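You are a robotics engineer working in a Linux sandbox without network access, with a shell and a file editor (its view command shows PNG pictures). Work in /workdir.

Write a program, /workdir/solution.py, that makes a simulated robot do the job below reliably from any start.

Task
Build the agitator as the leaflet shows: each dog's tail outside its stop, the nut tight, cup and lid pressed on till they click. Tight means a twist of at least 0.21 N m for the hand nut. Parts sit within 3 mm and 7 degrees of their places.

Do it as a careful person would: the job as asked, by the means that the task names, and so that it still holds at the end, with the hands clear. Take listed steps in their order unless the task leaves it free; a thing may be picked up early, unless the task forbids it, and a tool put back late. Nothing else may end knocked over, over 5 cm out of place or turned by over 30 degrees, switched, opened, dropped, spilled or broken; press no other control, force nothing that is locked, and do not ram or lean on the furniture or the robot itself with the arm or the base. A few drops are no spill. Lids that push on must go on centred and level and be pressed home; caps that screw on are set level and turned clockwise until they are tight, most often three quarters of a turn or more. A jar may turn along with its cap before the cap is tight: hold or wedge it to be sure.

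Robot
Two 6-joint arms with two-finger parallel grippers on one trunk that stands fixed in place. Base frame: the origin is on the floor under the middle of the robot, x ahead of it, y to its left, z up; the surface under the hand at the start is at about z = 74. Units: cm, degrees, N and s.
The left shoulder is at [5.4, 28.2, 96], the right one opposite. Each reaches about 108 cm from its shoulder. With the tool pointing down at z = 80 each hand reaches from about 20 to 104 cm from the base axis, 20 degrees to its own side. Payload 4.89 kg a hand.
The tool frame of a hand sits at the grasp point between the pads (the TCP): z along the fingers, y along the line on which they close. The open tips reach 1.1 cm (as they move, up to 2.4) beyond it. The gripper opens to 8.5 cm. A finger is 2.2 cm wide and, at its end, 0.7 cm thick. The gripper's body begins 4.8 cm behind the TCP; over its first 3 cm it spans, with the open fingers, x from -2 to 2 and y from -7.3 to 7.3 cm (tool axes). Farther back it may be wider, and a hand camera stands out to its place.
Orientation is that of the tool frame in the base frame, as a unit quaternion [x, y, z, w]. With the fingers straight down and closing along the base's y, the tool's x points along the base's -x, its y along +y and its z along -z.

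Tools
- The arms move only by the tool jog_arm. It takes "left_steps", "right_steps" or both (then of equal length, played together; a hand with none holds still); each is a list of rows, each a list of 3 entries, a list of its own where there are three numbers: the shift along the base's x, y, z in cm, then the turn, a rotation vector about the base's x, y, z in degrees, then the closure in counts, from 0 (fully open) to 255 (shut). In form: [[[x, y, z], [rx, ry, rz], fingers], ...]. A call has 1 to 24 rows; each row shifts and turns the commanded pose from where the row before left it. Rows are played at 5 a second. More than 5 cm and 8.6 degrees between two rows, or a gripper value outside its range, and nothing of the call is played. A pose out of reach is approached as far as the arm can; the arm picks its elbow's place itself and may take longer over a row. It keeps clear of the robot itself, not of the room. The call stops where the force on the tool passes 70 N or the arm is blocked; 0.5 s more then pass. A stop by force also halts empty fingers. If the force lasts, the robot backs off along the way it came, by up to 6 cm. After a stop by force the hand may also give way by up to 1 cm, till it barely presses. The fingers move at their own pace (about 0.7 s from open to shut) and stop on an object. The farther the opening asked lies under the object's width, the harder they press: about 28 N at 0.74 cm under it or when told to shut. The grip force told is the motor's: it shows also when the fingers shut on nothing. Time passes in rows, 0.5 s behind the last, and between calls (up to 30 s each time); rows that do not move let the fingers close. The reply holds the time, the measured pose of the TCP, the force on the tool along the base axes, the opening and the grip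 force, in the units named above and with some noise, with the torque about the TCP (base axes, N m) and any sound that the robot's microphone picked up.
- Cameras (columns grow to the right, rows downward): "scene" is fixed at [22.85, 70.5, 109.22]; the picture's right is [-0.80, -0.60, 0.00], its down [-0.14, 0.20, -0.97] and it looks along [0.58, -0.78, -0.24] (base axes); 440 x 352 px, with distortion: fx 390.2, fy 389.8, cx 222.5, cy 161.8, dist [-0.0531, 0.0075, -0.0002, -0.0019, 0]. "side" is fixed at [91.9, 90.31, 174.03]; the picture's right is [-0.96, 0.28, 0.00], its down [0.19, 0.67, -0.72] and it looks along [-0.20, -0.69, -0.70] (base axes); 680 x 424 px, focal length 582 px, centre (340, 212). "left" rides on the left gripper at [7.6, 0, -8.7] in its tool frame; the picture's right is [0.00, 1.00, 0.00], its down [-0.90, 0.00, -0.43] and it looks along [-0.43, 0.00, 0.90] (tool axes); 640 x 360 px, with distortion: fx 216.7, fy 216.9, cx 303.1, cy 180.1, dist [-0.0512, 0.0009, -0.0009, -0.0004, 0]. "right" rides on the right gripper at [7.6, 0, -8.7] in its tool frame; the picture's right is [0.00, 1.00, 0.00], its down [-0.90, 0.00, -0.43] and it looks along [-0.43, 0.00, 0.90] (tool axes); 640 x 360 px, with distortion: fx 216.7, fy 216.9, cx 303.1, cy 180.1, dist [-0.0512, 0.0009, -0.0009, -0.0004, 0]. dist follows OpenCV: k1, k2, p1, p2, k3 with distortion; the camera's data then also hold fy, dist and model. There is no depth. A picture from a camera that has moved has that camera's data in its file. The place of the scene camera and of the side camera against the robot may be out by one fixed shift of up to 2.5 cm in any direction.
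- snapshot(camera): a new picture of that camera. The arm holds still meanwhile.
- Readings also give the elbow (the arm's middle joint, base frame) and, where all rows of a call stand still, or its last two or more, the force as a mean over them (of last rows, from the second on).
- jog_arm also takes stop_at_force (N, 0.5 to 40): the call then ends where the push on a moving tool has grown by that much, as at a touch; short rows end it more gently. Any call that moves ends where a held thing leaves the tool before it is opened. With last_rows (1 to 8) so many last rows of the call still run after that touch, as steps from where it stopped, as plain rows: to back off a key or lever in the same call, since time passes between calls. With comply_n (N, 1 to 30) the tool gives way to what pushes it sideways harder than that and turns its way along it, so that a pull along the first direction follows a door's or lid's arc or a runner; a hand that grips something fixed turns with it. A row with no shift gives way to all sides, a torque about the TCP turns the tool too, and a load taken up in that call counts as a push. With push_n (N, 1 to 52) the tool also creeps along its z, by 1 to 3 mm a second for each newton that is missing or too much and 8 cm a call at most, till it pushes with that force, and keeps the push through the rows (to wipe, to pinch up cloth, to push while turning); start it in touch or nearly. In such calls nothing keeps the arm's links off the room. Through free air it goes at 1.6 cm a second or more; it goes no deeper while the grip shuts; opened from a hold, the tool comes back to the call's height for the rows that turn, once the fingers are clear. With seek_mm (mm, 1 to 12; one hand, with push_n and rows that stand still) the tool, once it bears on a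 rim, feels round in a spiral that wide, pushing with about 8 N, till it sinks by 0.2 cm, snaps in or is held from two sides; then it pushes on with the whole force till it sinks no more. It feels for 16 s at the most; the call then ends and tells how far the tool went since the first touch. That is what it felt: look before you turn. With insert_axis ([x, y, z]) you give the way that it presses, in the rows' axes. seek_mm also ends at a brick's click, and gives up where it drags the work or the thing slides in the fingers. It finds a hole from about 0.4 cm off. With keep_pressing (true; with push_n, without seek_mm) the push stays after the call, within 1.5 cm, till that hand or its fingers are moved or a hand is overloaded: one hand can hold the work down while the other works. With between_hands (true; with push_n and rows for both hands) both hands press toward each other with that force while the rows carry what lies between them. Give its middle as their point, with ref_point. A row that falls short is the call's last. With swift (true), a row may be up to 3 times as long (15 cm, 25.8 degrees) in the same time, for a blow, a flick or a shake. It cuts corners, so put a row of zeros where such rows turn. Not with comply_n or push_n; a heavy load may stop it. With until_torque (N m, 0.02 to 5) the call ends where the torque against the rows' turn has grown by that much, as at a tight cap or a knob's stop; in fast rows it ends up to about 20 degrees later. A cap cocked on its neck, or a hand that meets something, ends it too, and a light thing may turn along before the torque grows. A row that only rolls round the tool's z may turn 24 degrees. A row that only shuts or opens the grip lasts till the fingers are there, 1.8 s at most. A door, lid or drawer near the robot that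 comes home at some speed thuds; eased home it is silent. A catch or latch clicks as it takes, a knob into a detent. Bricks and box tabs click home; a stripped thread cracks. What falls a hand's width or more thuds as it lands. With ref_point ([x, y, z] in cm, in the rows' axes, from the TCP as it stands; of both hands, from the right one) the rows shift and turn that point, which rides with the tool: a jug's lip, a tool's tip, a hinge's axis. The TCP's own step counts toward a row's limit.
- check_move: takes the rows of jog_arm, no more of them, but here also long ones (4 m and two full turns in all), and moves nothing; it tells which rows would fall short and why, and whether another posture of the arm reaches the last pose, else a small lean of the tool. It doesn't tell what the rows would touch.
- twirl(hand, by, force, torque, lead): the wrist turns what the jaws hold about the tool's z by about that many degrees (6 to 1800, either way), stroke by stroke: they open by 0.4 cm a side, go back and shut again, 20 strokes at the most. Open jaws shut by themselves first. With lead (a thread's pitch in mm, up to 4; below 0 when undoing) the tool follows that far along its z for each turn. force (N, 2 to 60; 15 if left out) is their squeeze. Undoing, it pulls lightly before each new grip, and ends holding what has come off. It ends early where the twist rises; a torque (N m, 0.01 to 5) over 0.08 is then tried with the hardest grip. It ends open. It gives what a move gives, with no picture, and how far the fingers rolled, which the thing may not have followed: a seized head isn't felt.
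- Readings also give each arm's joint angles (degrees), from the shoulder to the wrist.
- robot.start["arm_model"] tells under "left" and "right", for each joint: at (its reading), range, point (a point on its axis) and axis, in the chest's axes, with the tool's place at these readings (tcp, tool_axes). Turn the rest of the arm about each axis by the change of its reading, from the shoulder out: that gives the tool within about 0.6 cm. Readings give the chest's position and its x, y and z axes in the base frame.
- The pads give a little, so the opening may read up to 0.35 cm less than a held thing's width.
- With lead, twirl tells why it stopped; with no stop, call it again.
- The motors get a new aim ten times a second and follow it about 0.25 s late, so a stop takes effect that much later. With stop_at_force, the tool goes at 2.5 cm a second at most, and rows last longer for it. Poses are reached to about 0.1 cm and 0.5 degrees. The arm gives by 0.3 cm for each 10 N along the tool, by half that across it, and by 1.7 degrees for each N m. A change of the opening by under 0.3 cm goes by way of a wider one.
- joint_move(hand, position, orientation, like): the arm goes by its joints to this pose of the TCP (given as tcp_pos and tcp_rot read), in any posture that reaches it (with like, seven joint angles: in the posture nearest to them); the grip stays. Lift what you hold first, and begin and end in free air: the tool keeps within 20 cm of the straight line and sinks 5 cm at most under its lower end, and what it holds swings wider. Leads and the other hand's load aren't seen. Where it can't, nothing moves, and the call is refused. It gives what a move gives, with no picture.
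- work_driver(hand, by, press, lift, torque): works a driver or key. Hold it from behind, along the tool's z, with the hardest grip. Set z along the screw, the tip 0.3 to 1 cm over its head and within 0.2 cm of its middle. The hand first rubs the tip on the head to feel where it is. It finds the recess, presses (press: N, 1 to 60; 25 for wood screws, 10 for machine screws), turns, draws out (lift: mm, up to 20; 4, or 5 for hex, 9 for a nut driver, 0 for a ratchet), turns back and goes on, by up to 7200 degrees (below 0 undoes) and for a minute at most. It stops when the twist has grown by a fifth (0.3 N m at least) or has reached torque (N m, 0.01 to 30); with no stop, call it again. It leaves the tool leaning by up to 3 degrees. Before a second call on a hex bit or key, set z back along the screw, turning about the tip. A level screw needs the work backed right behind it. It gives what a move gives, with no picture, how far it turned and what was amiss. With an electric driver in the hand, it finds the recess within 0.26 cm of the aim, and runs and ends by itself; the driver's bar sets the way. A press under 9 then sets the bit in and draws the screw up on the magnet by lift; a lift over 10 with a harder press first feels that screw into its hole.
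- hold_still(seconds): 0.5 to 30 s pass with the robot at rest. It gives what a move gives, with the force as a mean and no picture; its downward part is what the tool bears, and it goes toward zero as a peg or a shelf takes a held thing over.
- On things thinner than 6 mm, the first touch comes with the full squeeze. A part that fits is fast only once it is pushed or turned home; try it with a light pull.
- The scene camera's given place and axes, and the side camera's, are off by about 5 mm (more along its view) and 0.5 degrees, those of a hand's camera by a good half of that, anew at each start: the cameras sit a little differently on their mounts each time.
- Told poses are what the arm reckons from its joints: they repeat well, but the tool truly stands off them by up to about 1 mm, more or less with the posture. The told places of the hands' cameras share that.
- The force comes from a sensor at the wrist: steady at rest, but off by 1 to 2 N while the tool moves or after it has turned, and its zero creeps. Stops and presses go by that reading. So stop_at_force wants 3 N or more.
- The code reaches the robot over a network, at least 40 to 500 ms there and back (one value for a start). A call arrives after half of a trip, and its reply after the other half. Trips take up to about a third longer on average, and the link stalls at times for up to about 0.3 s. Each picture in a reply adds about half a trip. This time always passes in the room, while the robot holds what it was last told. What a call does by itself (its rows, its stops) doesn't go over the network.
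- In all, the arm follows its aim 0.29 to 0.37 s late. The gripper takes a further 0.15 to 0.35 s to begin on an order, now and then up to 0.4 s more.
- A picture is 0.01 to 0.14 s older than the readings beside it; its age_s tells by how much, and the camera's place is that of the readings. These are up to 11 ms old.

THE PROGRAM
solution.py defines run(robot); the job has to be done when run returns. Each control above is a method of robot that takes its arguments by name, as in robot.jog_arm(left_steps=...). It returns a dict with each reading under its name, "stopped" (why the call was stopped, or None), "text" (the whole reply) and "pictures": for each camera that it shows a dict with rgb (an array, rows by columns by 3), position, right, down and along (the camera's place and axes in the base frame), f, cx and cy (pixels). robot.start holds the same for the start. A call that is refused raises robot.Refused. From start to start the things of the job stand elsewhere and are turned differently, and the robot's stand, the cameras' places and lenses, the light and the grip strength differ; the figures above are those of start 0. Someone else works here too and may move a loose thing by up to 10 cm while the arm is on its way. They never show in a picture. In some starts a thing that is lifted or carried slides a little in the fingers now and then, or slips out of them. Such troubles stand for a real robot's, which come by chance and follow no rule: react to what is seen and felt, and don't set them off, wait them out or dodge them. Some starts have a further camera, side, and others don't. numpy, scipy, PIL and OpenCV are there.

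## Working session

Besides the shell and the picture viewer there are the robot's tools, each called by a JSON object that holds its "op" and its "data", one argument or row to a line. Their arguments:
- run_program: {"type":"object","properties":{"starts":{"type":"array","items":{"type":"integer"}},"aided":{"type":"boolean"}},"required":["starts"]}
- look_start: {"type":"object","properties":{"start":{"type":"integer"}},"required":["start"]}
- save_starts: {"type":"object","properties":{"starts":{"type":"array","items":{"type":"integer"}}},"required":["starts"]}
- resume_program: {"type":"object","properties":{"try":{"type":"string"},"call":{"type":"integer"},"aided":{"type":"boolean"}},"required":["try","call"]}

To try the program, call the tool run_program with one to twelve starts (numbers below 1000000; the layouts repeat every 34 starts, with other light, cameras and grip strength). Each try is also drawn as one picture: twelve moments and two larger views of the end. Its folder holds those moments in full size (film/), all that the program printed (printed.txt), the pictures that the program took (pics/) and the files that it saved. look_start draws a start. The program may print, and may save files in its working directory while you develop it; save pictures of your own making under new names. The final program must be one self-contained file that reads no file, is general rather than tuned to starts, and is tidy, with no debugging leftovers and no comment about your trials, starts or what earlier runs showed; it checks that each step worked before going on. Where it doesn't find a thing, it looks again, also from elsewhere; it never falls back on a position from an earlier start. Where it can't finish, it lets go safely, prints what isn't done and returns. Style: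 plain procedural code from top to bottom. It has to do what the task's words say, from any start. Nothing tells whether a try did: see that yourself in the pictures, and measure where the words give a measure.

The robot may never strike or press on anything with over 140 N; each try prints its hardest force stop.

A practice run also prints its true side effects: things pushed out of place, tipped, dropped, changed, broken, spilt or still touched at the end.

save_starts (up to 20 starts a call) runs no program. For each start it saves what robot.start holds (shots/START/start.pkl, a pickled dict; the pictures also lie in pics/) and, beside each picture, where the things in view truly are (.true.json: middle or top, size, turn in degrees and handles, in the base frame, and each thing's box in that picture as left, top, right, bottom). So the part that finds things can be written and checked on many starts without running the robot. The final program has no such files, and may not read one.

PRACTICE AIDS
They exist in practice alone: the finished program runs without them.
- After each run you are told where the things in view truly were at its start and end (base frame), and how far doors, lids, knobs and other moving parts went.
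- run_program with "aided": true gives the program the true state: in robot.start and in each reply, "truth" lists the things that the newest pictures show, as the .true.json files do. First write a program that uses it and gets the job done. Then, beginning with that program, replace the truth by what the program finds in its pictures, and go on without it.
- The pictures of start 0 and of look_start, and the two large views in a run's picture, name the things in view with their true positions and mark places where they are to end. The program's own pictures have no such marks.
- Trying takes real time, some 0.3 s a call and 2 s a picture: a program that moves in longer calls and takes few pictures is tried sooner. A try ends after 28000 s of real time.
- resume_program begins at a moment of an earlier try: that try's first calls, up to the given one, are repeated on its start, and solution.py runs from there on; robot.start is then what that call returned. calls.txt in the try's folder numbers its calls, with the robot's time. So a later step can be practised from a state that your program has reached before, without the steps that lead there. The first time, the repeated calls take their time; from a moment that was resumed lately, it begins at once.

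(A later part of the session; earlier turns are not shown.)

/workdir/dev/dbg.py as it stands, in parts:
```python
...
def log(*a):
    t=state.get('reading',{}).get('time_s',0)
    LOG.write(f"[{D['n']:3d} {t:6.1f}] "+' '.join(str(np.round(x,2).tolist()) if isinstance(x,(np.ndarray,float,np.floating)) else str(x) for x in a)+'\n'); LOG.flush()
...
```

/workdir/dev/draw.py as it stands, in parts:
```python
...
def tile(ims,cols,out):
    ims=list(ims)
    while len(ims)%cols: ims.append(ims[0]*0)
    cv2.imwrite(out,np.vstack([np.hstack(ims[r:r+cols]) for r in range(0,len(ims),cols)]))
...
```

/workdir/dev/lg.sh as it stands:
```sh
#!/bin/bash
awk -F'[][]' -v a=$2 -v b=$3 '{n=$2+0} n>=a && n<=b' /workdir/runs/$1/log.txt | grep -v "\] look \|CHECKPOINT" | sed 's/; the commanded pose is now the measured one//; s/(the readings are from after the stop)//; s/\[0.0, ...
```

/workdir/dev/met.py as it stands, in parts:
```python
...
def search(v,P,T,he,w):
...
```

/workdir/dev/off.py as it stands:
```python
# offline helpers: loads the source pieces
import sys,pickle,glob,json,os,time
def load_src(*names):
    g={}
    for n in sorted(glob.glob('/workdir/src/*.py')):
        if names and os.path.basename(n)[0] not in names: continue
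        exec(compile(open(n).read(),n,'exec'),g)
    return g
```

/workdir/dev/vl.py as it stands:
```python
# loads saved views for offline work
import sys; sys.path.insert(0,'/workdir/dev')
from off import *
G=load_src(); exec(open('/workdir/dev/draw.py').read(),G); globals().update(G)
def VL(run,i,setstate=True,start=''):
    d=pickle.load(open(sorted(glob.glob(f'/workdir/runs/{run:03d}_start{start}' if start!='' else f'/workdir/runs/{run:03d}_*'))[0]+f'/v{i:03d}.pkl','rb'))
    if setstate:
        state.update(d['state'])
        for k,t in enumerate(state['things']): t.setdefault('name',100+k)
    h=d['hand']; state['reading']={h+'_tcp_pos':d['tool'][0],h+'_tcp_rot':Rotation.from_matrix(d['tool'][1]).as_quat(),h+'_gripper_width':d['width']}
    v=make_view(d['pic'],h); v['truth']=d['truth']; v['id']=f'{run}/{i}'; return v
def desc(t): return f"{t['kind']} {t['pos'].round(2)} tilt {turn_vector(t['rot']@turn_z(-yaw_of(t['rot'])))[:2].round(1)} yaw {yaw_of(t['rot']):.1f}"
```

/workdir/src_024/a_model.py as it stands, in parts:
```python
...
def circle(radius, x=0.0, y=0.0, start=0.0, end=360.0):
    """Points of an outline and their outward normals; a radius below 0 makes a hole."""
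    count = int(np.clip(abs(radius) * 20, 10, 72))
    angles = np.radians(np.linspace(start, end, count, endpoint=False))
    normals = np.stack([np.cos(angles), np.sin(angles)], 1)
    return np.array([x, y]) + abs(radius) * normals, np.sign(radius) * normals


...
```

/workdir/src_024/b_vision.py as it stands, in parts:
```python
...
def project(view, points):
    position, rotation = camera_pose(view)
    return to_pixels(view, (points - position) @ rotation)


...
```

{"op": "run_program", "data": {
  "starts": [112,113,114,115,116,117,118,119,120,121,122,123],
  "aided": true
}}

```text
start 112: the program ran to its end; ended at 1094 s after 556 calls; force stops 0; side effects: none; picture: runs/024_start112/film.png
truly, at the start (base frame, cm): agitator base middle [81.1, -5.3, 86.8], turned -93.0 degrees; thrust ring middle [72.4, 31.3, 75.3], turned -50.0 degrees; auger middle [94.1, 15.0, 79.7], turned 120.0 degrees; dog cam middle [67.8, -24.9, 75.7], turned 16.0 degrees; drive dog middle [61.4, -38.9, 75.8], turned 88.0 degrees; drive dog middle [78.9, -25.0, 75.8], turned 166.0 degrees; drive dog middle [83.8, -36.3, 75.8], turned -149.0 degrees; drive dog middle [83.0, -47.7, 75.8], turned 176.0 degrees; retainer disc middle [92.1, 27.5, 76.0], turned 71.0 degrees; hand nut middle [75.3, 21.3, 75.7], turned 180.0 degrees; softener cup middle [87.4, -28.2, 79.1], turned 5.0 degrees; cup lid middle [73.7, -40.8, 76.1], turned 1.0 degrees
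truly, at the end (base frame, cm): agitator base middle [81.0, -5.2, 86.8], turned -94.0 degrees; thrust ring middle [81.0, -5.1, 84.8], turned -68.0 degrees; auger middle [81.0, -5.2, 90.1], turned 106.0 degrees; dog cam middle [81.0, -5.1, 94.7], turned -5.0 degrees; drive dog middle [83.7, -4.8, 95.2], turned -3.0 degrees; drive dog middle [81.3, -7.9, 95.2], turned -94.0 degrees; drive dog middle [78.2, -5.5, 95.2], turned 175.0 degrees; drive dog middle [80.6, -2.4, 95.2], turned 86.0 degrees; retainer disc middle [81.0, -5.1, 96.4], turned 49.0 degrees; hand nut middle [81.0, -5.2, 98.3], turned 154.0 degrees; softener cup middle [81.0, -5.2, 98.7], turned 19.0 degrees; cup lid middle [81.0, -5.2, 103.5], turned 41.0 degrees
| 0:ring S0@4 t-0.09 l40/24 x1 -0.55 m0.57 | 55:auger l30/12 x1 -0.04 m0.80 | 75:cam r10/4 x1 +0.00 m0.44 | 94:dog r5p/19 x1 -0.17 m0.59 | 123:dog r20p/25 [dog: dog is not where it was] S1@128 r20p/23 x6 -0.20 m0.54 | 195:dog r-10p/28 x1 -0.18 m0.61 | 216:dog r30p/29 [dog: dog slipped] S1@226 ODD{('dog',(80.6,-25.6,75.5)):90} il0.64(90) r15/43R r-50T/5 id0.58(180) h0.59 r0/9R r-50T/5 r-50T/5 r5p/19 x1 -0.11 m0.62 crook1.2 | 335:disc l20/6 x1 +0.04 m0.62 | 356:nut l15/6 x1 +0.10 m0.49 t-0.02 grip 43.8 strokes 27 0.40,0.40,0.40 | 505:cup r10/3 x1 -0.00 m0.71 t-0.13 | 530:lid r10/4 x1 -0.02 m0.52 t+0.16 [The agitator is built.] | end 556 1094s ['thud', 'snap', 'snap']

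start 113: the program ran to its end; ended at 919 s after 460 calls; force stops 0; side effects: none; picture: runs/024_start113/film.png
truly, at the start (base frame, cm): agitator base middle [78.1, -1.0, 86.8], turned -89.0 degrees; thrust ring middle [83.0, 33.9, 75.3], turned 47.0 degrees; auger middle [88.9, 21.0, 79.7], turned -11.0 degrees; dog cam middle [64.4, -21.0, 75.7], turned 83.0 degrees; drive dog middle [60.7, 2.7, 75.8], turned -173.0 degrees; drive dog middle [92.1, -34.5, 75.8], turned -179.0 degrees; drive dog middle [86.9, -35.4, 75.8], turned 165.0 degrees; drive dog middle [68.7, -40.9, 75.8], turned 169.0 degrees; retainer disc middle [64.9, 32.0, 76.0], turned 171.0 degrees; hand nut middle [73.4, 40.6, 75.7], turned 98.0 degrees; softener cup middle [84.4, -26.1, 79.1], turned 90.0 degrees; cup lid middle [76.1, -41.6, 76.1], turned -86.0 degrees
truly, at the end (base frame, cm): agitator base middle [78.1, -1.0, 86.8], turned -91.0 degrees; thrust ring middle [78.1, -1.0, 84.8], turned 23.0 degrees; auger middle [78.1, -1.0, 90.1], turned -26.0 degrees; dog cam middle [78.1, -1.0, 94.7], turned 86.0 degrees; drive dog middle [75.4, -1.4, 95.2], turned 177.0 degrees; drive dog middle [80.9, -0.7, 95.2], turned -5.0 degrees; drive dog middle [78.5, -3.8, 95.2], turned -95.0 degrees; drive dog middle [77.8, 1.7, 95.2], turned 87.0 degrees; retainer disc middle [78.2, -1.0, 96.4], turned 178.0 degrees; hand nut middle [78.1, -1.0, 98.3], turned 20.0 degrees; softener cup middle [78.1, -1.0, 98.7], turned 76.0 degrees; cup lid middle [78.1, -1.0, 103.5], turned -58.0 degrees
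| 0:ring S0@4 t-0.13 l40/24 x1 -0.52 m0.53 | 55:auger l20/6 x1 -0.04 m0.78 | 76:cam r5/3 x1 -0.02 m0.56 | 96:dog l5p/17 x1 -0.13 m0.63 | 124:dog r-20p/26 x1 -0.10 m0.47 | 144:dog r5p/34 x1 -0.12 m0.59 | 166:dog [dog: no dog is to be seen on board] S1@167 r-30/53R l10p/21 x1 -0.06 m0.61 crook0.7 | 230:disc l10/4 x1 -0.03 m0.59 | 249:nut l5/3 x1 +0.08 m0.48 t-0.04 grip 36.1 strokes 27 0.40,0.40,0.40 | 414:cup r5/3 x1 -0.13 m0.75 | 431:lid r10/3 x1 -0.02 m0.52 t+0.17 [The agitator is built.] | end 460 919s ['snap', 'snap']

start 114: the program ran to its end; ended at 1138 s after 489 calls; force stops 0; side effects: none; picture: runs/024_start114/film.png
truly, at the start (base frame, cm): agitator base middle [78.7, 5.9, 86.8], turned -92.0 degrees; thrust ring middle [72.0, 48.5, 75.3], turned -51.0 degrees; auger middle [84.0, 41.6, 79.7], turned -16.0 degrees; dog cam middle [69.4, -13.2, 75.7], turned -92.0 degrees; drive dog middle [66.2, -28.2, 75.8], turned 164.0 degrees; drive dog middle [81.6, -24.2, 75.8], turned -19.0 degrees; drive dog middle [75.8, -22.2, 75.8], turned 10.0 degrees; drive dog middle [61.9, -24.1, 75.8], turned 84.0 degrees; retainer disc middle [69.3, 39.0, 76.0], turned 170.0 degrees; hand nut middle [63.1, 24.4, 75.7], turned 50.0 degrees; softener cup middle [83.9, -14.8, 79.1], turned -92.0 degrees; cup lid middle [77.7, -37.1, 76.1], turned -111.0 degrees
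truly, at the end (base frame, cm): agitator base middle [78.7, 5.9, 86.8], turned -93.0 degrees; thrust ring middle [78.7, 5.9, 84.8], turned -86.0 degrees; auger middle [78.7, 5.9, 90.1], turned -38.0 degrees; dog cam middle [78.7, 5.9, 94.7], turned -97.0 degrees; drive dog middle [79.0, 3.2, 95.2], turned -95.0 degrees; drive dog middle [76.0, 5.7, 95.2], turned 175.0 degrees; drive dog middle [78.5, 8.7, 95.2], turned 83.0 degrees; drive dog middle [81.5, 6.2, 95.2], turned -7.0 degrees; retainer disc middle [78.7, 5.9, 96.4], turned -150.0 degrees; hand nut middle [78.7, 5.9, 98.3], turned -47.0 degrees; softener cup middle [78.7, 5.9, 98.7], turned -95.0 degrees; cup lid middle [78.7, 5.9, 103.5], turned -83.0 degrees
| 0:ring S0@4 t-0.23 l40/24 x1 -0.52 m0.55 | 57:auger l20/6 x1 -0.08 m0.78 | 77:cam l10/4 x1 -0.03 m0.52 | 96:dog r15p/22 x1 -0.07 m0.64 | 126:dog r20p/23 x1 -0.09 m0.55 | 147:dog r20p/38 x4 -0.11 m0.60 | 183:dog r-20p/38 x1 +0.08 m0.54 crook10.8 crook2.4 | 216:disc l0/4 x1 +0.03 m0.57 | 240:nut l0/0 [nut: nut is not where it was] S1@245 l0/0 x1 +0.02 m0.43 t-0.02 grip 25.5 strokes 30 0.40,0.22,0.17,0.06,0.40,0.40 | 441:cup r15/5 x1 -0.03 m0.80 | 459:lid r20/6 x1 -0.03 m0.62 t+0.22 [The agitator is built.] | end 489 1138s ['snap', 'snap']

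start 115: the program ran to its end; ended at 1209 s after 580 calls; force stops 0; side effects: none; picture: runs/024_start115/film.png
truly, at the start (base frame, cm): agitator base middle [81.4, 2.2, 86.8], turned -91.0 degrees; thrust ring middle [70.0, 35.9, 75.3], turned 134.0 degrees; auger middle [92.2, 26.1, 79.7], turned -25.0 degrees; dog cam middle [68.1, -28.9, 75.7], turned -172.0 degrees; drive dog middle [89.5, -27.8, 75.8], turned -29.0 degrees; drive dog middle [63.6, -5.9, 75.8], turned -143.0 degrees; drive dog middle [62.2, -20.1, 75.8], turned 28.0 degrees; drive dog middle [80.0, -30.7, 75.8], turned 126.0 degrees; retainer disc middle [90.1, 37.8, 76.0], turned -12.0 degrees; hand nut middle [79.0, 25.1, 75.7], turned -135.0 degrees; softener cup middle [80.0, -21.9, 79.1], turned 105.0 degrees; cup lid middle [85.9, -40.6, 76.1], turned -97.0 degrees
truly, at the end (base frame, cm): agitator base middle [81.4, 2.4, 86.8], turned -91.0 degrees; thrust ring middle [81.4, 2.3, 84.8], turned 153.0 degrees; auger middle [81.4, 2.3, 90.1], turned -40.0 degrees; dog cam middle [81.4, 2.3, 94.7], turned 178.0 degrees; drive dog middle [81.9, -0.5, 95.2], turned -92.0 degrees; drive dog middle [78.6, 1.8, 95.2], turned 179.0 degrees; drive dog middle [84.1, 2.8, 95.2], turned -3.0 degrees; retainer disc middle [81.4, 2.3, 96.4], turned -39.0 degrees; hand nut middle [81.4, 2.4, 98.3], turned -175.0 degrees; softener cup middle [81.4, 2.3, 98.7], turned 103.0 degrees; cup lid middle [81.4, 2.3, 103.5], turned -67.0 degrees
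| 0:ring S0@4 t-0.04 l40/26 x1 -0.48 m0.50 | 55:auger l20/6 x1 -0.04 m0.78 | 76:cam r15/6 x1 -0.01 m0.37 | 97:dog l5p/18 x1 -0.06 m0.68 | 126:dog l15p/21 x1 -0.04 m0.63 | 147:dog r5/46R r15p/21 x1 -0.19 m0.57 | 179:dog [dog: no dog is to be seen on board] S1@180 il0.12 [dog: a dog is not where it was] S2@210 il0.05 [dog: a dog is not where it was] S3@238 il0.09 [dog: a dog is not where it was] S4@268 m0.12! [dog: no dog is to be seen on board] S5@296 r20p/26 x1 -0.06 m0.48 crook4.1 | 346:disc l10/3 x1 +0.01 m0.64 | 370:nut l10/3 x1 +0.07 m0.53 t-0.07 grip 41.1 strokes 27 0.40,0.40,0.40 | 531:cup r15/6 x1 -0.11 m0.72 | 549:lid r20/6 x1 -0.06 m0.55 t+0.16 [The agitator is built.] | end 580 1209s ['snap', 'snap']

start 116: the program ran to its end; ended at 1102 s after 538 calls; force stops 0; side effects: none; picture: runs/024_start116/film.png
truly, at the start (base frame, cm): agitator base middle [79.6, -1.7, 86.8], turned -91.0 degrees; thrust ring middle [75.8, 18.5, 75.3], turned 167.0 degrees; auger middle [91.1, 24.7, 79.7], turned 109.0 degrees; dog cam middle [69.1, -44.5, 75.7], turned -123.0 degrees; drive dog middle [72.7, -28.8, 75.8], turned 131.0 degrees; drive dog middle [61.7, -21.8, 75.8], turned 137.0 degrees; drive dog middle [67.4, -20.6, 75.8], turned -150.0 degrees; drive dog middle [62.2, -30.7, 75.8], turned 154.0 degrees; retainer disc middle [77.4, 42.8, 76.0], turned -90.0 degrees; hand nut middle [91.0, 15.8, 75.7], turned -30.0 degrees; softener cup middle [85.4, -22.2, 79.1], turned -91.0 degrees; cup lid middle [87.2, -41.4, 76.1], turned -100.0 degrees
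truly, at the end (base frame, cm): agitator base middle [79.6, -1.7, 86.8], turned -91.0 degrees; thrust ring middle [79.6, -1.7, 84.8], turned 151.0 degrees; auger middle [79.6, -1.8, 90.1], turned 93.0 degrees; dog cam middle [79.6, -1.8, 94.7], turned -91.0 degrees; drive dog middle [82.3, -1.3, 95.2], turned -2.0 degrees; drive dog middle [79.0, 1.0, 95.2], turned 89.0 degrees; drive dog middle [76.9, -2.3, 95.2], turned 180.0 degrees; drive dog middle [80.1, -4.5, 95.2], turned -90.0 degrees; retainer disc middle [79.6, -1.8, 96.4], turned -123.0 degrees; hand nut middle [79.6, -1.7, 98.3], turned -52.0 degrees; softener cup middle [79.6, -1.8, 98.7], turned -79.0 degrees; cup lid middle [79.6, -1.8, 103.5], turned -72.0 degrees
| 0:ring S0@4 t-0.16 l40/24 x1 -0.56 m0.49 | 54:auger l20/6 x1 -0.06 m0.79 | 74:cam r10/4 x1 -0.01 m0.54 | 96:dog r5p/18 x1 -0.17 m0.57 | 123:dog r10p/21 [dog: dog slipped] S1@132 r10p/20 x1 -0.16 m0.58 | 186:dog r10p/23 x4 -0.18 m0.58 | 223:dog r20p/26 x1 -0.07 m0.45 crook3.3 | 244:disc l10/3 [disc: disc slipped] S1@254 l10/3 x1 +0.06 m0.61 | 299:nut l15/6 [nut: nut is not where it was] S1@304 l35/19 x1 +0.08 m0.59 t-0.02 grip 30.2 strokes 27 0.40,0.40,0.40 | 487:cup r10/3 x1 -0.09 m0.77 | 507:lid r15/5 x1 +0.04 m0.59 t+0.15 [The agitator is built.] | end 538 1102s ['snap', 'snap']

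start 117: the program ran to its end; ended at 953 s after 432 calls; force stops 0; side effects: none; picture: runs/024_start117/film.png
truly, at the start (base frame, cm): agitator base middle [85.6, -4.0, 86.8], turned -94.0 degrees; thrust ring middle [89.4, 16.8, 75.3], turned -121.0 degrees; auger middle [95.8, 28.3, 79.7], turned 43.0 degrees; dog cam middle [75.5, -23.9, 75.7], turned 162.0 degrees; drive dog middle [74.5, -42.6, 75.8], turned 167.0 degrees; drive dog middle [80.5, -43.3, 75.8], turned 170.0 degrees; drive dog middle [69.6, -42.1, 75.8], turned -165.0 degrees; drive dog middle [86.0, -45.7, 75.8], turned -176.0 degrees; retainer disc middle [74.1, 23.8, 76.0], turned 122.0 degrees; hand nut middle [80.3, 38.5, 75.7], turned -71.0 degrees; softener cup middle [90.0, -24.9, 79.1], turned -94.0 degrees; cup lid middle [88.5, -37.8, 76.1], turned -94.0 degrees
truly, at the end (base frame, cm): agitator base middle [85.9, -3.8, 86.8], turned -102.0 degrees; thrust ring middle [85.9, -3.8, 84.8], turned -142.0 degrees; auger middle [85.8, -3.8, 90.1], turned 12.0 degrees; dog cam middle [85.9, -3.8, 94.7], turned 167.0 degrees; drive dog middle [88.7, -3.8, 95.2], turned -13.0 degrees; drive dog middle [83.1, -3.8, 95.2], turned 168.0 degrees; drive dog middle [85.9, -1.0, 95.2], turned 77.0 degrees; drive dog middle [85.9, -6.6, 95.2], turned -103.0 degrees; retainer disc middle [85.9, -3.8, 96.4], turned 99.0 degrees; hand nut middle [85.9, -3.8, 98.3], turned -136.0 degrees; softener cup middle [85.8, -3.8, 98.7], turned -83.0 degrees; cup lid middle [85.8, -3.8, 103.5], turned -57.0 degrees
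| 0:ring S0@4 t-0.10 l40/24 x1 -0.51 m0.60 | 55:auger l30/12 x1 -0.03 m0.75 | 74:cam r20/7 x1 +0.03 m0.33 | 94:dog r15p/22 x1 -0.16 m0.53 | 123:dog r-20p/27 x1 -0.13 m0.55 | 143:dog r20p/28 x4 -0.23 m0.56 | 172:dog r-20p/41 x1 -0.20 m0.57 crook0.8 | 196:disc l25/9 x1 -0.02 m0.62 | 218:nut l25/9 x1 +0.07 m0.56 t-0.04 grip 36.7 strokes 27 0.29,0.38,0.40 | 385:cup r20/6 x1 -0.04 m0.69 | 404:lid r20/7 x1 +0.04 m0.61 t+0.16 [The agitator is built.] | end 432 953s ['snap', 'snap']

start 118: the program ran to its end; ended at 986 s after 475 calls; force stops 0; side effects: none; picture: runs/024_start118/film.png
truly, at the start (base frame, cm): agitator base middle [78.3, -1.3, 86.8], turned -90.0 degrees; thrust ring middle [61.5, 20.4, 75.3], turned 167.0 degrees; auger middle [86.3, 34.2, 79.7], turned 174.0 degrees; dog cam middle [72.3, -25.5, 75.7], turned -170.0 degrees; drive dog middle [71.4, -42.1, 75.8], turned 156.0 degrees; drive dog middle [61.1, -30.7, 75.8], turned -104.0 degrees; drive dog middle [61.3, -26.6, 75.8], turned 153.0 degrees; drive dog middle [76.0, -44.4, 75.8], turned -23.0 degrees; retainer disc middle [69.0, 31.6, 76.0], turned -180.0 degrees; hand nut middle [71.0, 20.6, 75.7], turned 60.0 degrees; softener cup middle [84.4, -21.8, 79.1], turned -90.0 degrees; cup lid middle [86.6, -40.9, 76.1], turned 72.0 degrees
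truly, at the end (base frame, cm): agitator base middle [78.2, -1.4, 86.8], turned -90.0 degrees; thrust ring middle [78.2, -1.4, 84.8], turned 154.0 degrees; auger middle [78.2, -1.4, 90.1], turned 153.0 degrees; dog cam middle [78.2, -1.4, 94.7], turned 178.0 degrees; drive dog middle [78.7, -4.1, 95.2], turned -93.0 degrees; drive dog middle [81.0, -0.9, 95.2], turned -3.0 degrees; drive dog middle [75.5, -1.8, 95.2], turned 179.0 degrees; drive dog middle [77.8, 1.4, 95.2], turned 88.0 degrees; retainer disc middle [78.2, -1.4, 96.4], turned 114.0 degrees; hand nut middle [78.2, -1.4, 98.3], turned 19.0 degrees; softener cup middle [78.2, -1.4, 98.7], turned -91.0 degrees; cup lid middle [78.2, -1.4, 103.5], turned 101.0 degrees
| 0:ring S0@4 t-0.12 l40/24 x1 -0.50 m0.51 | 54:auger l20/6 x1 +0.01 m0.77 | 73:cam r5/2 x1 -0.04 m0.56 | 92:dog il0.21 [dog: a dog is not where it was] S1@98 r5p/19 x6 -0.20 m0.58 | 176:dog r10p/20 x1 -0.12 m0.55 | 198:dog r15p/27 x4 -0.09 m0.49 | 228:dog r5p/19 x1 -0.14 m0.53 crook3.6 | 248:disc l10/5 x1 -0.00 m0.59 | 269:nut l10/3 x1 +0.11 m0.39 t-0.02 grip 44.8 strokes 27 0.40,0.40,0.40 | 429:cup r5/3 x1 -0.12 m0.76 | 447:lid r10/3 x1 -0.09 m0.60 t+0.16 [The agitator is built.] | end 475 986s ['snap', 'snap']

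start 119: the program ran to its end; ended at 1236 s after 501 calls; force stops 0; side effects: none; picture: runs/024_start119/film.png
truly, at the start (base frame, cm): agitator base middle [79.0, -8.0, 86.8], turned -92.0 degrees; thrust ring middle [63.1, 12.2, 75.3], turned -17.0 degrees; auger middle [81.6, 19.4, 79.7], turned 0.0 degrees; dog cam middle [69.9, -27.2, 75.7], turned -92.0 degrees; drive dog middle [61.2, -29.0, 75.8], turned -80.0 degrees; drive dog middle [66.3, -45.1, 75.8], turned -146.0 degrees; drive dog middle [90.2, -46.5, 75.8], turned 9.0 degrees; drive dog middle [63.7, -41.3, 75.8], turned -108.0 degrees; retainer disc middle [65.6, 25.9, 76.0], turned 156.0 degrees; hand nut middle [73.8, 32.6, 75.7], turned -56.0 degrees; softener cup middle [84.3, -28.7, 79.1], turned -92.0 degrees; cup lid middle [80.7, -43.9, 76.1], turned -89.0 degrees
truly, at the end (base frame, cm): agitator base middle [79.0, -8.0, 86.8], turned -92.0 degrees; thrust ring middle [79.0, -8.0, 84.8], turned -27.0 degrees; auger middle [79.0, -8.1, 90.1], turned 3.0 degrees; dog cam middle [79.0, -8.0, 94.7], turned -93.0 degrees; drive dog middle [76.3, -8.4, 95.2], turned 177.0 degrees; drive dog middle [81.8, -7.6, 95.2], turned -2.0 degrees; drive dog middle [78.6, -5.3, 95.2], turned 88.0 degrees; drive dog middle [79.5, -10.7, 95.2], turned -89.0 degrees; retainer disc middle [79.0, -8.0, 96.4], turned 138.0 degrees; hand nut middle [79.0, -8.0, 98.3], turned -115.0 degrees; softener cup middle [79.0, -8.1, 98.7], turned -92.0 degrees; cup lid middle [79.0, -8.1, 103.5], turned -63.0 degrees
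| 0:ring S0@4 t-0.05 l40/24 x1 -0.47 m0.47 | 55:auger l20/8 [auger: auger is not where it was] S1@60 l20/8 x1 -0.09 m0.80 | 105:cam r0/1 x1 -0.02 m0.54 | 123:dog r10p/20 [dog: dog slipped] S1@142 r5p/19 x1 -0.12 m0.67 | 198:dog r5p/20 x3 -0.15 m0.61 | 227:dog r5/33 x1 -0.14 m0.59 | 250:dog r-10p/25 x1 -0.11 m0.66 crook3.3 | 272:disc l20/6 x1 -0.03 m0.59 | 292:nut l15/5 x1 +0.09 m0.52 t-0.02 grip 19.8 strokes 27 0.40,0.40,0.40 | 456:cup r0/1 x1 -0.14 m0.77 | 473:lid r5/2 x1 -0.11 m0.53 t+0.17 [The agitator is built.] | end 501 1236s ['snap', 'snap']

start 120: the program ran to its end; ended at 855 s after 445 calls; force stops 0; side effects: none; picture: runs/024_start120/film.png
truly, at the start (base frame, cm): agitator base middle [87.2, 2.9, 86.8], turned -90.0 degrees; thrust ring middle [88.8, 41.9, 75.3], turned -25.0 degrees; auger middle [88.8, 27.7, 79.7], turned 58.0 degrees; dog cam middle [71.3, -19.0, 75.7], turned -60.0 degrees; drive dog middle [75.5, -39.4, 75.8], turned -137.0 degrees; drive dog middle [80.6, -14.9, 75.8], turned 124.0 degrees; drive dog middle [84.5, -34.6, 75.8], turned -176.0 degrees; drive dog middle [77.1, -34.3, 75.8], turned 141.0 degrees; retainer disc middle [77.3, 31.5, 76.0], turned -90.0 degrees; hand nut middle [70.4, 36.7, 75.7], turned 70.0 degrees; softener cup middle [89.3, -21.6, 79.1], turned -167.0 degrees; cup lid middle [95.6, -36.4, 76.1], turned 180.0 degrees
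truly, at the end (base frame, cm): agitator base middle [87.6, 2.8, 86.8], turned -104.0 degrees; thrust ring middle [87.6, 2.8, 84.8], turned -68.0 degrees; auger middle [87.6, 2.9, 90.1], turned 31.0 degrees; dog cam middle [87.6, 2.9, 94.7], turned -12.0 degrees; drive dog middle [90.4, 2.9, 95.2], turned -10.0 degrees; drive dog middle [87.6, 5.7, 95.2], turned 77.0 degrees; drive dog middle [87.6, 0.1, 95.2], turned -100.0 degrees; drive dog middle [84.8, 2.9, 95.2], turned 168.0 degrees; retainer disc middle [87.7, 2.8, 96.4], turned -121.0 degrees; hand nut middle [87.6, 2.8, 98.3], turned 18.0 degrees; softener cup middle [87.6, 2.9, 98.7], turned -152.0 degrees; cup lid middle [87.6, 2.9, 103.5], turned -140.0 degrees
| 0:ring S0@4 t+0.05 l40/24 x1 -0.42 m0.51 | 54:auger l25/8 x1 -0.05 m0.77 | 73:cam l20/8 x1 -0.04 m0.44 | 91:dog r30p/29 x1 -0.09 m0.58 | 123:dog r30p/30 x1 -0.06 m0.57 | 142:dog l35/46 x1 -0.11 m0.59 | 166:dog r0/31R l20p/28 x1 -0.07 m0.47 crook2.1 | 200:disc l20/6 x1 -0.01 m0.58 | 220:nut l20/6 x1 +0.11 m0.44 t-0.03 grip 35.6 strokes 29 0.08,0.40,0.40,0.40 | 391:cup r30/12 x1 -0.06 m0.67 | 412:lid r30/12 x1 +0.04 m0.59 t+0.15 [The agitator is built.] | end 445 855s ['snap', 'snap']

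start 121: the program ran to its end; ended at 1430 s after 621 calls; force stops 0; side effects: none; picture: runs/024_start121/film.png
truly, at the start (base frame, cm): agitator base middle [86.7, 5.0, 86.8], turned -89.0 degrees; thrust ring middle [77.1, 27.9, 75.3], turned 96.0 degrees; auger middle [96.5, 26.2, 79.7], turned -101.0 degrees; dog cam middle [75.5, -19.2, 75.7], turned -18.0 degrees; drive dog middle [82.3, -31.3, 75.8], turned -146.0 degrees; drive dog middle [83.8, -22.9, 75.8], turned 105.0 degrees; drive dog middle [71.7, -36.6, 75.8], turned -141.0 degrees; drive dog middle [90.1, -22.8, 75.8], turned 82.0 degrees; retainer disc middle [92.9, 38.8, 76.0], turned -8.0 degrees; hand nut middle [67.8, 35.7, 75.7], turned 20.0 degrees; softener cup middle [93.2, -15.3, 79.1], turned -89.0 degrees; cup lid middle [91.5, -37.3, 76.1], turned 10.0 degrees
truly, at the end (base frame, cm): agitator base middle [86.8, 5.0, 86.8], turned -93.0 degrees; thrust ring middle [86.8, 5.0, 84.8], turned 18.0 degrees; auger middle [86.8, 5.0, 90.1], turned -119.0 degrees; dog cam middle [86.8, 5.0, 94.7], turned 0.0 degrees; drive dog middle [87.4, 2.2, 95.2], turned -90.0 degrees; drive dog middle [84.1, 4.4, 95.2], turned 179.0 degrees; drive dog middle [86.3, 7.7, 95.2], turned 91.0 degrees; drive dog middle [89.5, 5.6, 95.2], turned -1.0 degrees; retainer disc middle [86.8, 4.9, 96.4], turned -36.0 degrees; hand nut middle [86.8, 5.0, 98.3], turned -49.0 degrees; softener cup middle [86.8, 5.0, 98.7], turned -76.0 degrees; cup lid middle [86.8, 5.0, 103.5], turned 52.0 degrees
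| 0:ring S0@4 t-0.16 l40/26 x1 -0.44 m0.58 | 55:auger l30/12 x1 -0.03 m0.74 | 77:cam l25/11 x1 -0.02 m0.60 | 96:dog r30p/31 [dog: dog slipped] S1@119 ODD{('dog',(79.9,-10.2,75.5)):90} il0.64(90) r30p/31 x9 -0.22 m0.59 | 208:dog r30/44 x1 -0.10 m0.53 | 230:dog r20p/47R l20p/24 x4 -0.13 m0.53 | 272:dog r0/16R r-50T/13 id0.58(180) h0.61 r-50T/32 r-50T/32 [dog: lying dog slipped] S1@320 l30/39 x1 -0.01 m0.54 crook1.0 | 372:disc l20/6 x1 -0.00 m0.64 | 392:nut l15/5 x4 +0.10 m0.53 t-0.05 grip 31.6 strokes 27 0.40,0.40,0.40 | 570:cup r30/12 x1 -0.01 m0.72 | 588:lid r30/13 x1 +0.04 m0.61 t+0.18 [The agitator is built.] | end 621 1430s ['thud', 'snap', 'snap']

start 122: the program ran to its end; ended at 1039 s after 431 calls; force stops 0; side effects: none; picture: runs/024_start122/film.png
truly, at the start (base frame, cm): agitator base middle [78.5, 1.1, 86.8], turned -88.0 degrees; thrust ring middle [66.7, 19.1, 75.3], turned -88.0 degrees; auger middle [81.3, 26.5, 79.7], turned -177.0 degrees; dog cam middle [70.8, -18.8, 75.7], turned -88.0 degrees; drive dog middle [72.0, -26.2, 75.8], turned -89.0 degrees; drive dog middle [75.2, -41.0, 75.8], turned 5.0 degrees; drive dog middle [92.6, -36.8, 75.8], turned -177.0 degrees; drive dog middle [79.4, -39.7, 75.8], turned 174.0 degrees; retainer disc middle [79.4, 43.7, 76.0], turned -95.0 degrees; hand nut middle [61.8, 36.6, 75.7], turned -46.0 degrees; softener cup middle [85.4, -19.2, 79.1], turned -88.0 degrees; cup lid middle [85.4, -32.2, 76.1], turned -88.0 degrees
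truly, at the end (base frame, cm): agitator base middle [78.5, 1.1, 86.8], turned -88.0 degrees; thrust ring middle [78.5, 1.1, 84.8], turned -94.0 degrees; auger middle [78.6, 1.1, 90.1], turned 167.0 degrees; dog cam middle [78.5, 1.1, 94.7], turned -87.0 degrees; drive dog middle [77.9, 3.8, 95.2], turned 91.0 degrees; drive dog middle [81.3, 1.8, 95.2], turned 0.0 degrees; drive dog middle [79.2, -1.6, 95.2], turned -87.0 degrees; drive dog middle [75.9, 0.4, 95.2], turned -173.0 degrees; retainer disc middle [78.6, 1.1, 96.4], turned -139.0 degrees; hand nut middle [78.5, 1.1, 98.3], turned -97.0 degrees; softener cup middle [78.6, 1.1, 98.7], turned -76.0 degrees; cup lid middle [78.6, 1.1, 103.5], turned -64.0 degrees
| 0:ring S0@4 t+0.00 l40/24 x1 -0.52 m0.56 | 55:auger l20/6 x1 +0.03 m0.79 | 75:cam r10/4 x1 -0.04 m0.49 | 94:dog r5p/19 x1 -0.14 m0.58 | 128:dog r15p/21 x1 -0.12 m0.57 | 149:dog r20p/23 x4 -0.19 m0.58 | 186:dog r15p/24 x1 -0.08 m0.54 crook4.4 | 207:disc l5/2 x1 -0.01 m0.58 | 230:nut l5/2 x1 +0.08 m0.37 t+0.01 grip 41.8 strokes 27 0.40,0.40,0.40 | 377:cup r10/3 x1 -0.05 m0.80 t-0.07 | 402:lid r15/5 x1 +0.04 m0.58 t+0.18 [The agitator is built.] | end 431 1039s ['snap', 'snap']

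start 123: the program ran to its end; ended at 712 s after 341 calls; force stops 0; side effects: none; picture: runs/024_start123/film.png
truly, at the start (base frame, cm): agitator base middle [78.8, -9.7, 86.8], turned -88.0 degrees; thrust ring middle [71.6, 21.8, 75.3], turned -52.0 degrees; auger middle [84.7, 22.2, 79.7], turned -168.0 degrees; dog cam middle [70.9, -29.4, 75.7], turned -88.0 degrees; drive dog middle [63.1, -38.2, 75.8], turned 141.0 degrees; drive dog middle [73.4, -51.4, 75.8], turned -92.0 degrees; drive dog middle [77.9, -29.9, 75.8], turned 50.0 degrees; drive dog middle [62.6, -28.3, 75.8], turned 88.0 degrees; retainer disc middle [75.8, 32.9, 76.0], turned 89.0 degrees; hand nut middle [74.6, 11.1, 75.7], turned -162.0 degrees; softener cup middle [85.4, -30.0, 79.1], turned -88.0 degrees; cup lid middle [87.5, -43.0, 76.1], turned -116.0 degrees
truly, at the end (base frame, cm): agitator base middle [78.8, -9.7, 86.8], turned -88.0 degrees; thrust ring middle [78.8, -9.7, 84.8], turned -67.0 degrees; auger middle [78.8, -9.7, 90.1], turned 174.0 degrees; dog cam middle [78.8, -9.7, 94.7], turned -91.0 degrees; drive dog middle [76.1, -10.3, 95.2], turned 180.0 degrees; drive dog middle [79.3, -12.4, 95.2], turned -89.0 degrees; drive dog middle [80.7, -7.6, 95.1], turned -35.0 degrees; drive dog middle [78.3, -7.0, 95.2], turned 88.0 degrees; retainer disc middle [75.8, 32.9, 76.0], turned 89.0 degrees; hand nut middle [74.6, 11.1, 75.7], turned -162.0 degrees; softener cup middle [85.4, -30.0, 79.1], turned -88.0 degrees; cup lid middle [87.5, -43.0, 76.1], turned -116.0 degrees
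| 0:ring S0@4 t-0.08 r40/24 x1 -0.59 m0.49 | 54:auger l25/8 x1 -0.02 m0.78 | 74:cam r0/0 x1 -0.03 m0.42 | 93:dog r5p/19 x1 -0.16 m0.53 | 121:dog r5p/20 x1 -0.12 m0.57 | 140:dog r5p/21 x1 -0.10 m0.58 | 159:dog r15p/48 [dog: dog slipped] S1@168 [dog: no camera gets over spot] S2@195 id0.22 [dog: a dog is not where it was] S3@224 m0.18! [dog: no dog is to be seen on board] S4@253 m0.18! [dog: no dog is to be seen on board] S5@282 il0.17 [dog: a dog is not where it was] S6@312 m0.21! [dog: no dog is to be seen on board] [Not done: dog, disc, nut, cup, lid] | end 341 712s []
```

```bash
cd /workdir
grep -h "FOUND.*dog table\|IDENT\|NOTE S" runs/024_start115/log.txt | cut -c1-150 | tail -22; grep -h "fit .* dog built" runs/024_start115/log.txt | tail -4 | cut -c1-200; dev/lg.sh 024_start123 159 168 200; cd dev; cat > t25.py <<'EOF'
from vl import *
import re
s=115; L=open(f'/workdir/runs/024_start{s}/log.txt').read(); i0=int(re.search(r'NOTE S1@.*?look (\d+)',L,re.S)[1]); ims=[]
for i in range(i0,i0+12):
    v=VL(24,i,start=s); p=project(v,np.array([[89.5,-27.8,75.8]]))[0]; im=v['lens']['rgb'][:,:,::-1].copy()
    cv2.circle(im,tuple(int(x) for x in np.clip(p,-50,700)),14,(0,0,255),1); ims.append(im)
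tile([cv2.resize(x,None,fx=.66,fy=.66) for x in ims[6:]],3,'/workdir/x.png')
EOF
python t25.py
```

```text
[  4    4.9] NOTE S0@4
[ 35   61.2] FOUND dog table [62.27, -20.8, 74.96] 95.2 merit 0.54
[ 35   61.2] FOUND dog table [63.29, -5.49, 74.96] -74.9 merit 0.51
[ 35   61.2] FOUND dog table [89.11, -28.21, 74.96] 34.7 merit 0.58
[ 99  193.0] IDENT 033 dog 0.58 [62.35, -20.65, 74.96] 95 up [0.0, 0.0, 1.0]  err [0.03, 0.03, 0.06] -0.0 tilt 0
[101  198.4] IDENT 034 dog 0.52 [63.36, -5.38, 74.96] -75 up [0.0, 0.0, 1.0]  err [-0.04, -0.04, 0.06] 0.6 tilt 0
[104  207.7] IDENT 035 dog 0.53 [89.09, -28.31, 74.96] 40 up [0.0, 0.0, 1.0]  err [0.01, -0.09, 0.06] 1.8 tilt 0
[180  354.7] NOTE S1@180
[206  398.6] FOUND lying dog table [53.36, 60.95, 74.96] 133.1 merit 0.21
[209  424.2] IDENT 065 lying dog 0.12 [52.41, 60.36, 74.96] -168 up [0.0, 0.0, 1.0]  err [-26.37, 58.09, -19.34] 36.4 tilt 0
[210  426.1] NOTE S2@210
[235  472.5] FOUND lying dog table [51.64, 21.38, 74.96] 180.0 merit 0.19
[237  495.3] IDENT 078 lying dog 0.05 [52.49, 22.13, 74.96] -180 up [0.0, 0.0, 1.0]  err [-26.29, 19.86, -19.34] 24.4 tilt 0
[238  497.2] NOTE S3@238
[264  545.9] FOUND lying dog table [54.23, 61.94, 74.96] -85.2 merit 0.25
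[267  569.7] IDENT 091 lying dog 0.09 [54.35, 62.96, 74.96] 90 up [0.0, 0.0, 1.0]  err [-24.43, 60.69, -19.34] 23.6 tilt 0
[268  571.4] NOTE S4@268
[296  635.2] NOTE S5@296
[322  679.6] FOUND dog table [80.48, -30.47, 74.96] -165.4 merit 0.56
[324  703.4] IDENT 117 dog 0.52 [80.41, -30.55, 74.96] -166 up [0.0, 0.0, 1.0]  err [-0.15, -0.04, 0.06] 0.7 tilt 0
[346  748.1] fit 123 dog built by [-0.0, -0.03, -0.0] [0.0, 0.0, -4.1] at [83.92, 2.0, 94.42] [0.0, 0.0] 62.1 agree [0.63, 68.0]  err [0.01, -0.13, 0.12] -2.9 tilt 0
[346  748.1] fit 123 dog built by [0.05, -0.01, 0.0] [0.0, 0.0, -2.2] at [81.41, 4.66, 94.42] [0.0, 0.0] 154.1 agree [0.64, 68.0]  err [-0.06, -0.06, 0.12] -1.9 tilt 0
[346  748.1] fit 123 dog built by [0.04, 0.02, -0.0] [0.0, 0.0, -1.1] at [78.77, 2.13, 94.42] [0.0, 0.0] -114.9 agree [0.66, 68.0]  err [-0.01, -0.14, 0.12] -0.9 tilt 0
[346  748.1] fit 123 dog built by [0.01, 0.0, -0.0] [0.0, 0.0, -2.0] at [81.29, -0.53, 94.42] [0.0, 0.0] -25.8 agree [0.66, 68.0]  err [-0.04, -0.11, 0.12] -1.8 tilt 0
[159  294.3] fit 051 base table by [-0.03,-0.01,0.07] 0 at [78.77,-9.59,75.07] [0.0,0.0] 1.6 agree [0.63,484.0]  err [-0.03,0.11,0.17] -0.4 tilt 0
[159  294.3] fit 051 dog built by [-0.03,-0.02,-0.04] [0.0,0.0,-0.6] at [78.67,-12.21,94.48] [0.0,0.0] -23.5 agree [0.76,66.0]  err [-0.06,0.03,0.18] -1.5 tilt 0
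[159  294.3] SEATED True dog merit 0.58  err [-0.03,0.05,0.22] -0.9 tilt 0
[159  294.3] NOTE m0.58
[159  294.3] NOTE | 159:dog
[159  294.3] PLAN {'cost': np.float64(48.238620284652804),'hand': 'right','way': Way(heading=-90,width=2.38,low=1.1,gap=1.2,ahead=0,aside=-0.59),'lean': 15,'pick': np.float64(27.33892322210528),'put':
[159  294.3] NOTE r15p/48
[160  298.0]    r 13 [-1.41,-17.45,-18.14] [7.0,-6.3,-40.5] 147  -> [77.88,-29.91,84.83] F [-0.3,-1.7,-2.3] T [0.25,-0.09,0.01] w 3.57 0.1  
[161  298.0] fit 052 dog table by [-0.06,0.19,-0.0] [0.0,0.0,0.3] at [78.24,-30.19,75.0] [0.0,0.0] 117.7 agree [0.78,67.0]  err [0.01,0.21,0.1] 0.7 tilt 0
[162  299.1]    r 1 [-0.09,0.16,-3.9] [-0.3,-0.0,0.4] 147  -> [77.81,-29.75,80.87] F [-0.1,-2.1,-2.3] T [0.31,-0.09,0.02] w 3.57 0.1  
[163  299.1] fit 053 dog table by [0.01,0.0,-0.0] [0.0,0.0,0.4] at [78.25,-30.18,75.0] [0.0,0.0] 118.1 agree [0.74,67.0]  err [0.02,0.21,0.1] 1.1 tilt 0
[164  301.6]    r 8 [0.0,0.0,-2.15] 0 147 sf6 -> [77.87,-29.8,78.71] F [0.1,0.3,0.0] T [-0.05,0.01,-0.01] w 3.57 0.0  
[165  303.3]    r 2 0 0 255  -> [77.87,-29.8,78.71] F [-0.2,0.0,-0.3] T [0.0,-0.04,-0.01] w 2.36 38.0  
[166  304.6]    r 3 [0.0,0.0,1.0] 0 255  -> [77.84,-29.8,79.74] F [0.1,0.4,-0.7] T [-0.04,0.0,-0.02] w 2.36 37.8  
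[167  308.6]    r 16 [3.54,20.82,24.34] [0.0,0.0,-50.7] 255  -> [81.39,-9.07,104.1] F [-1.2,-1.9,-2.9] T [0.15,-0.25,0.01] w 0.0 30.2 STOP row 16 (right hand): the held thing left the tool 
[167  308.6] PRINT dog: the dog slipped out of the fingers
[168  310.1]    r 2 0 0 238  -> [81.39,-9.08,104.12] F [-1.5,-2.0,-2.4] T [0.17,-0.28,0.02] w 0.61 0.0  
[168  310.1] NOTE S1@168
```

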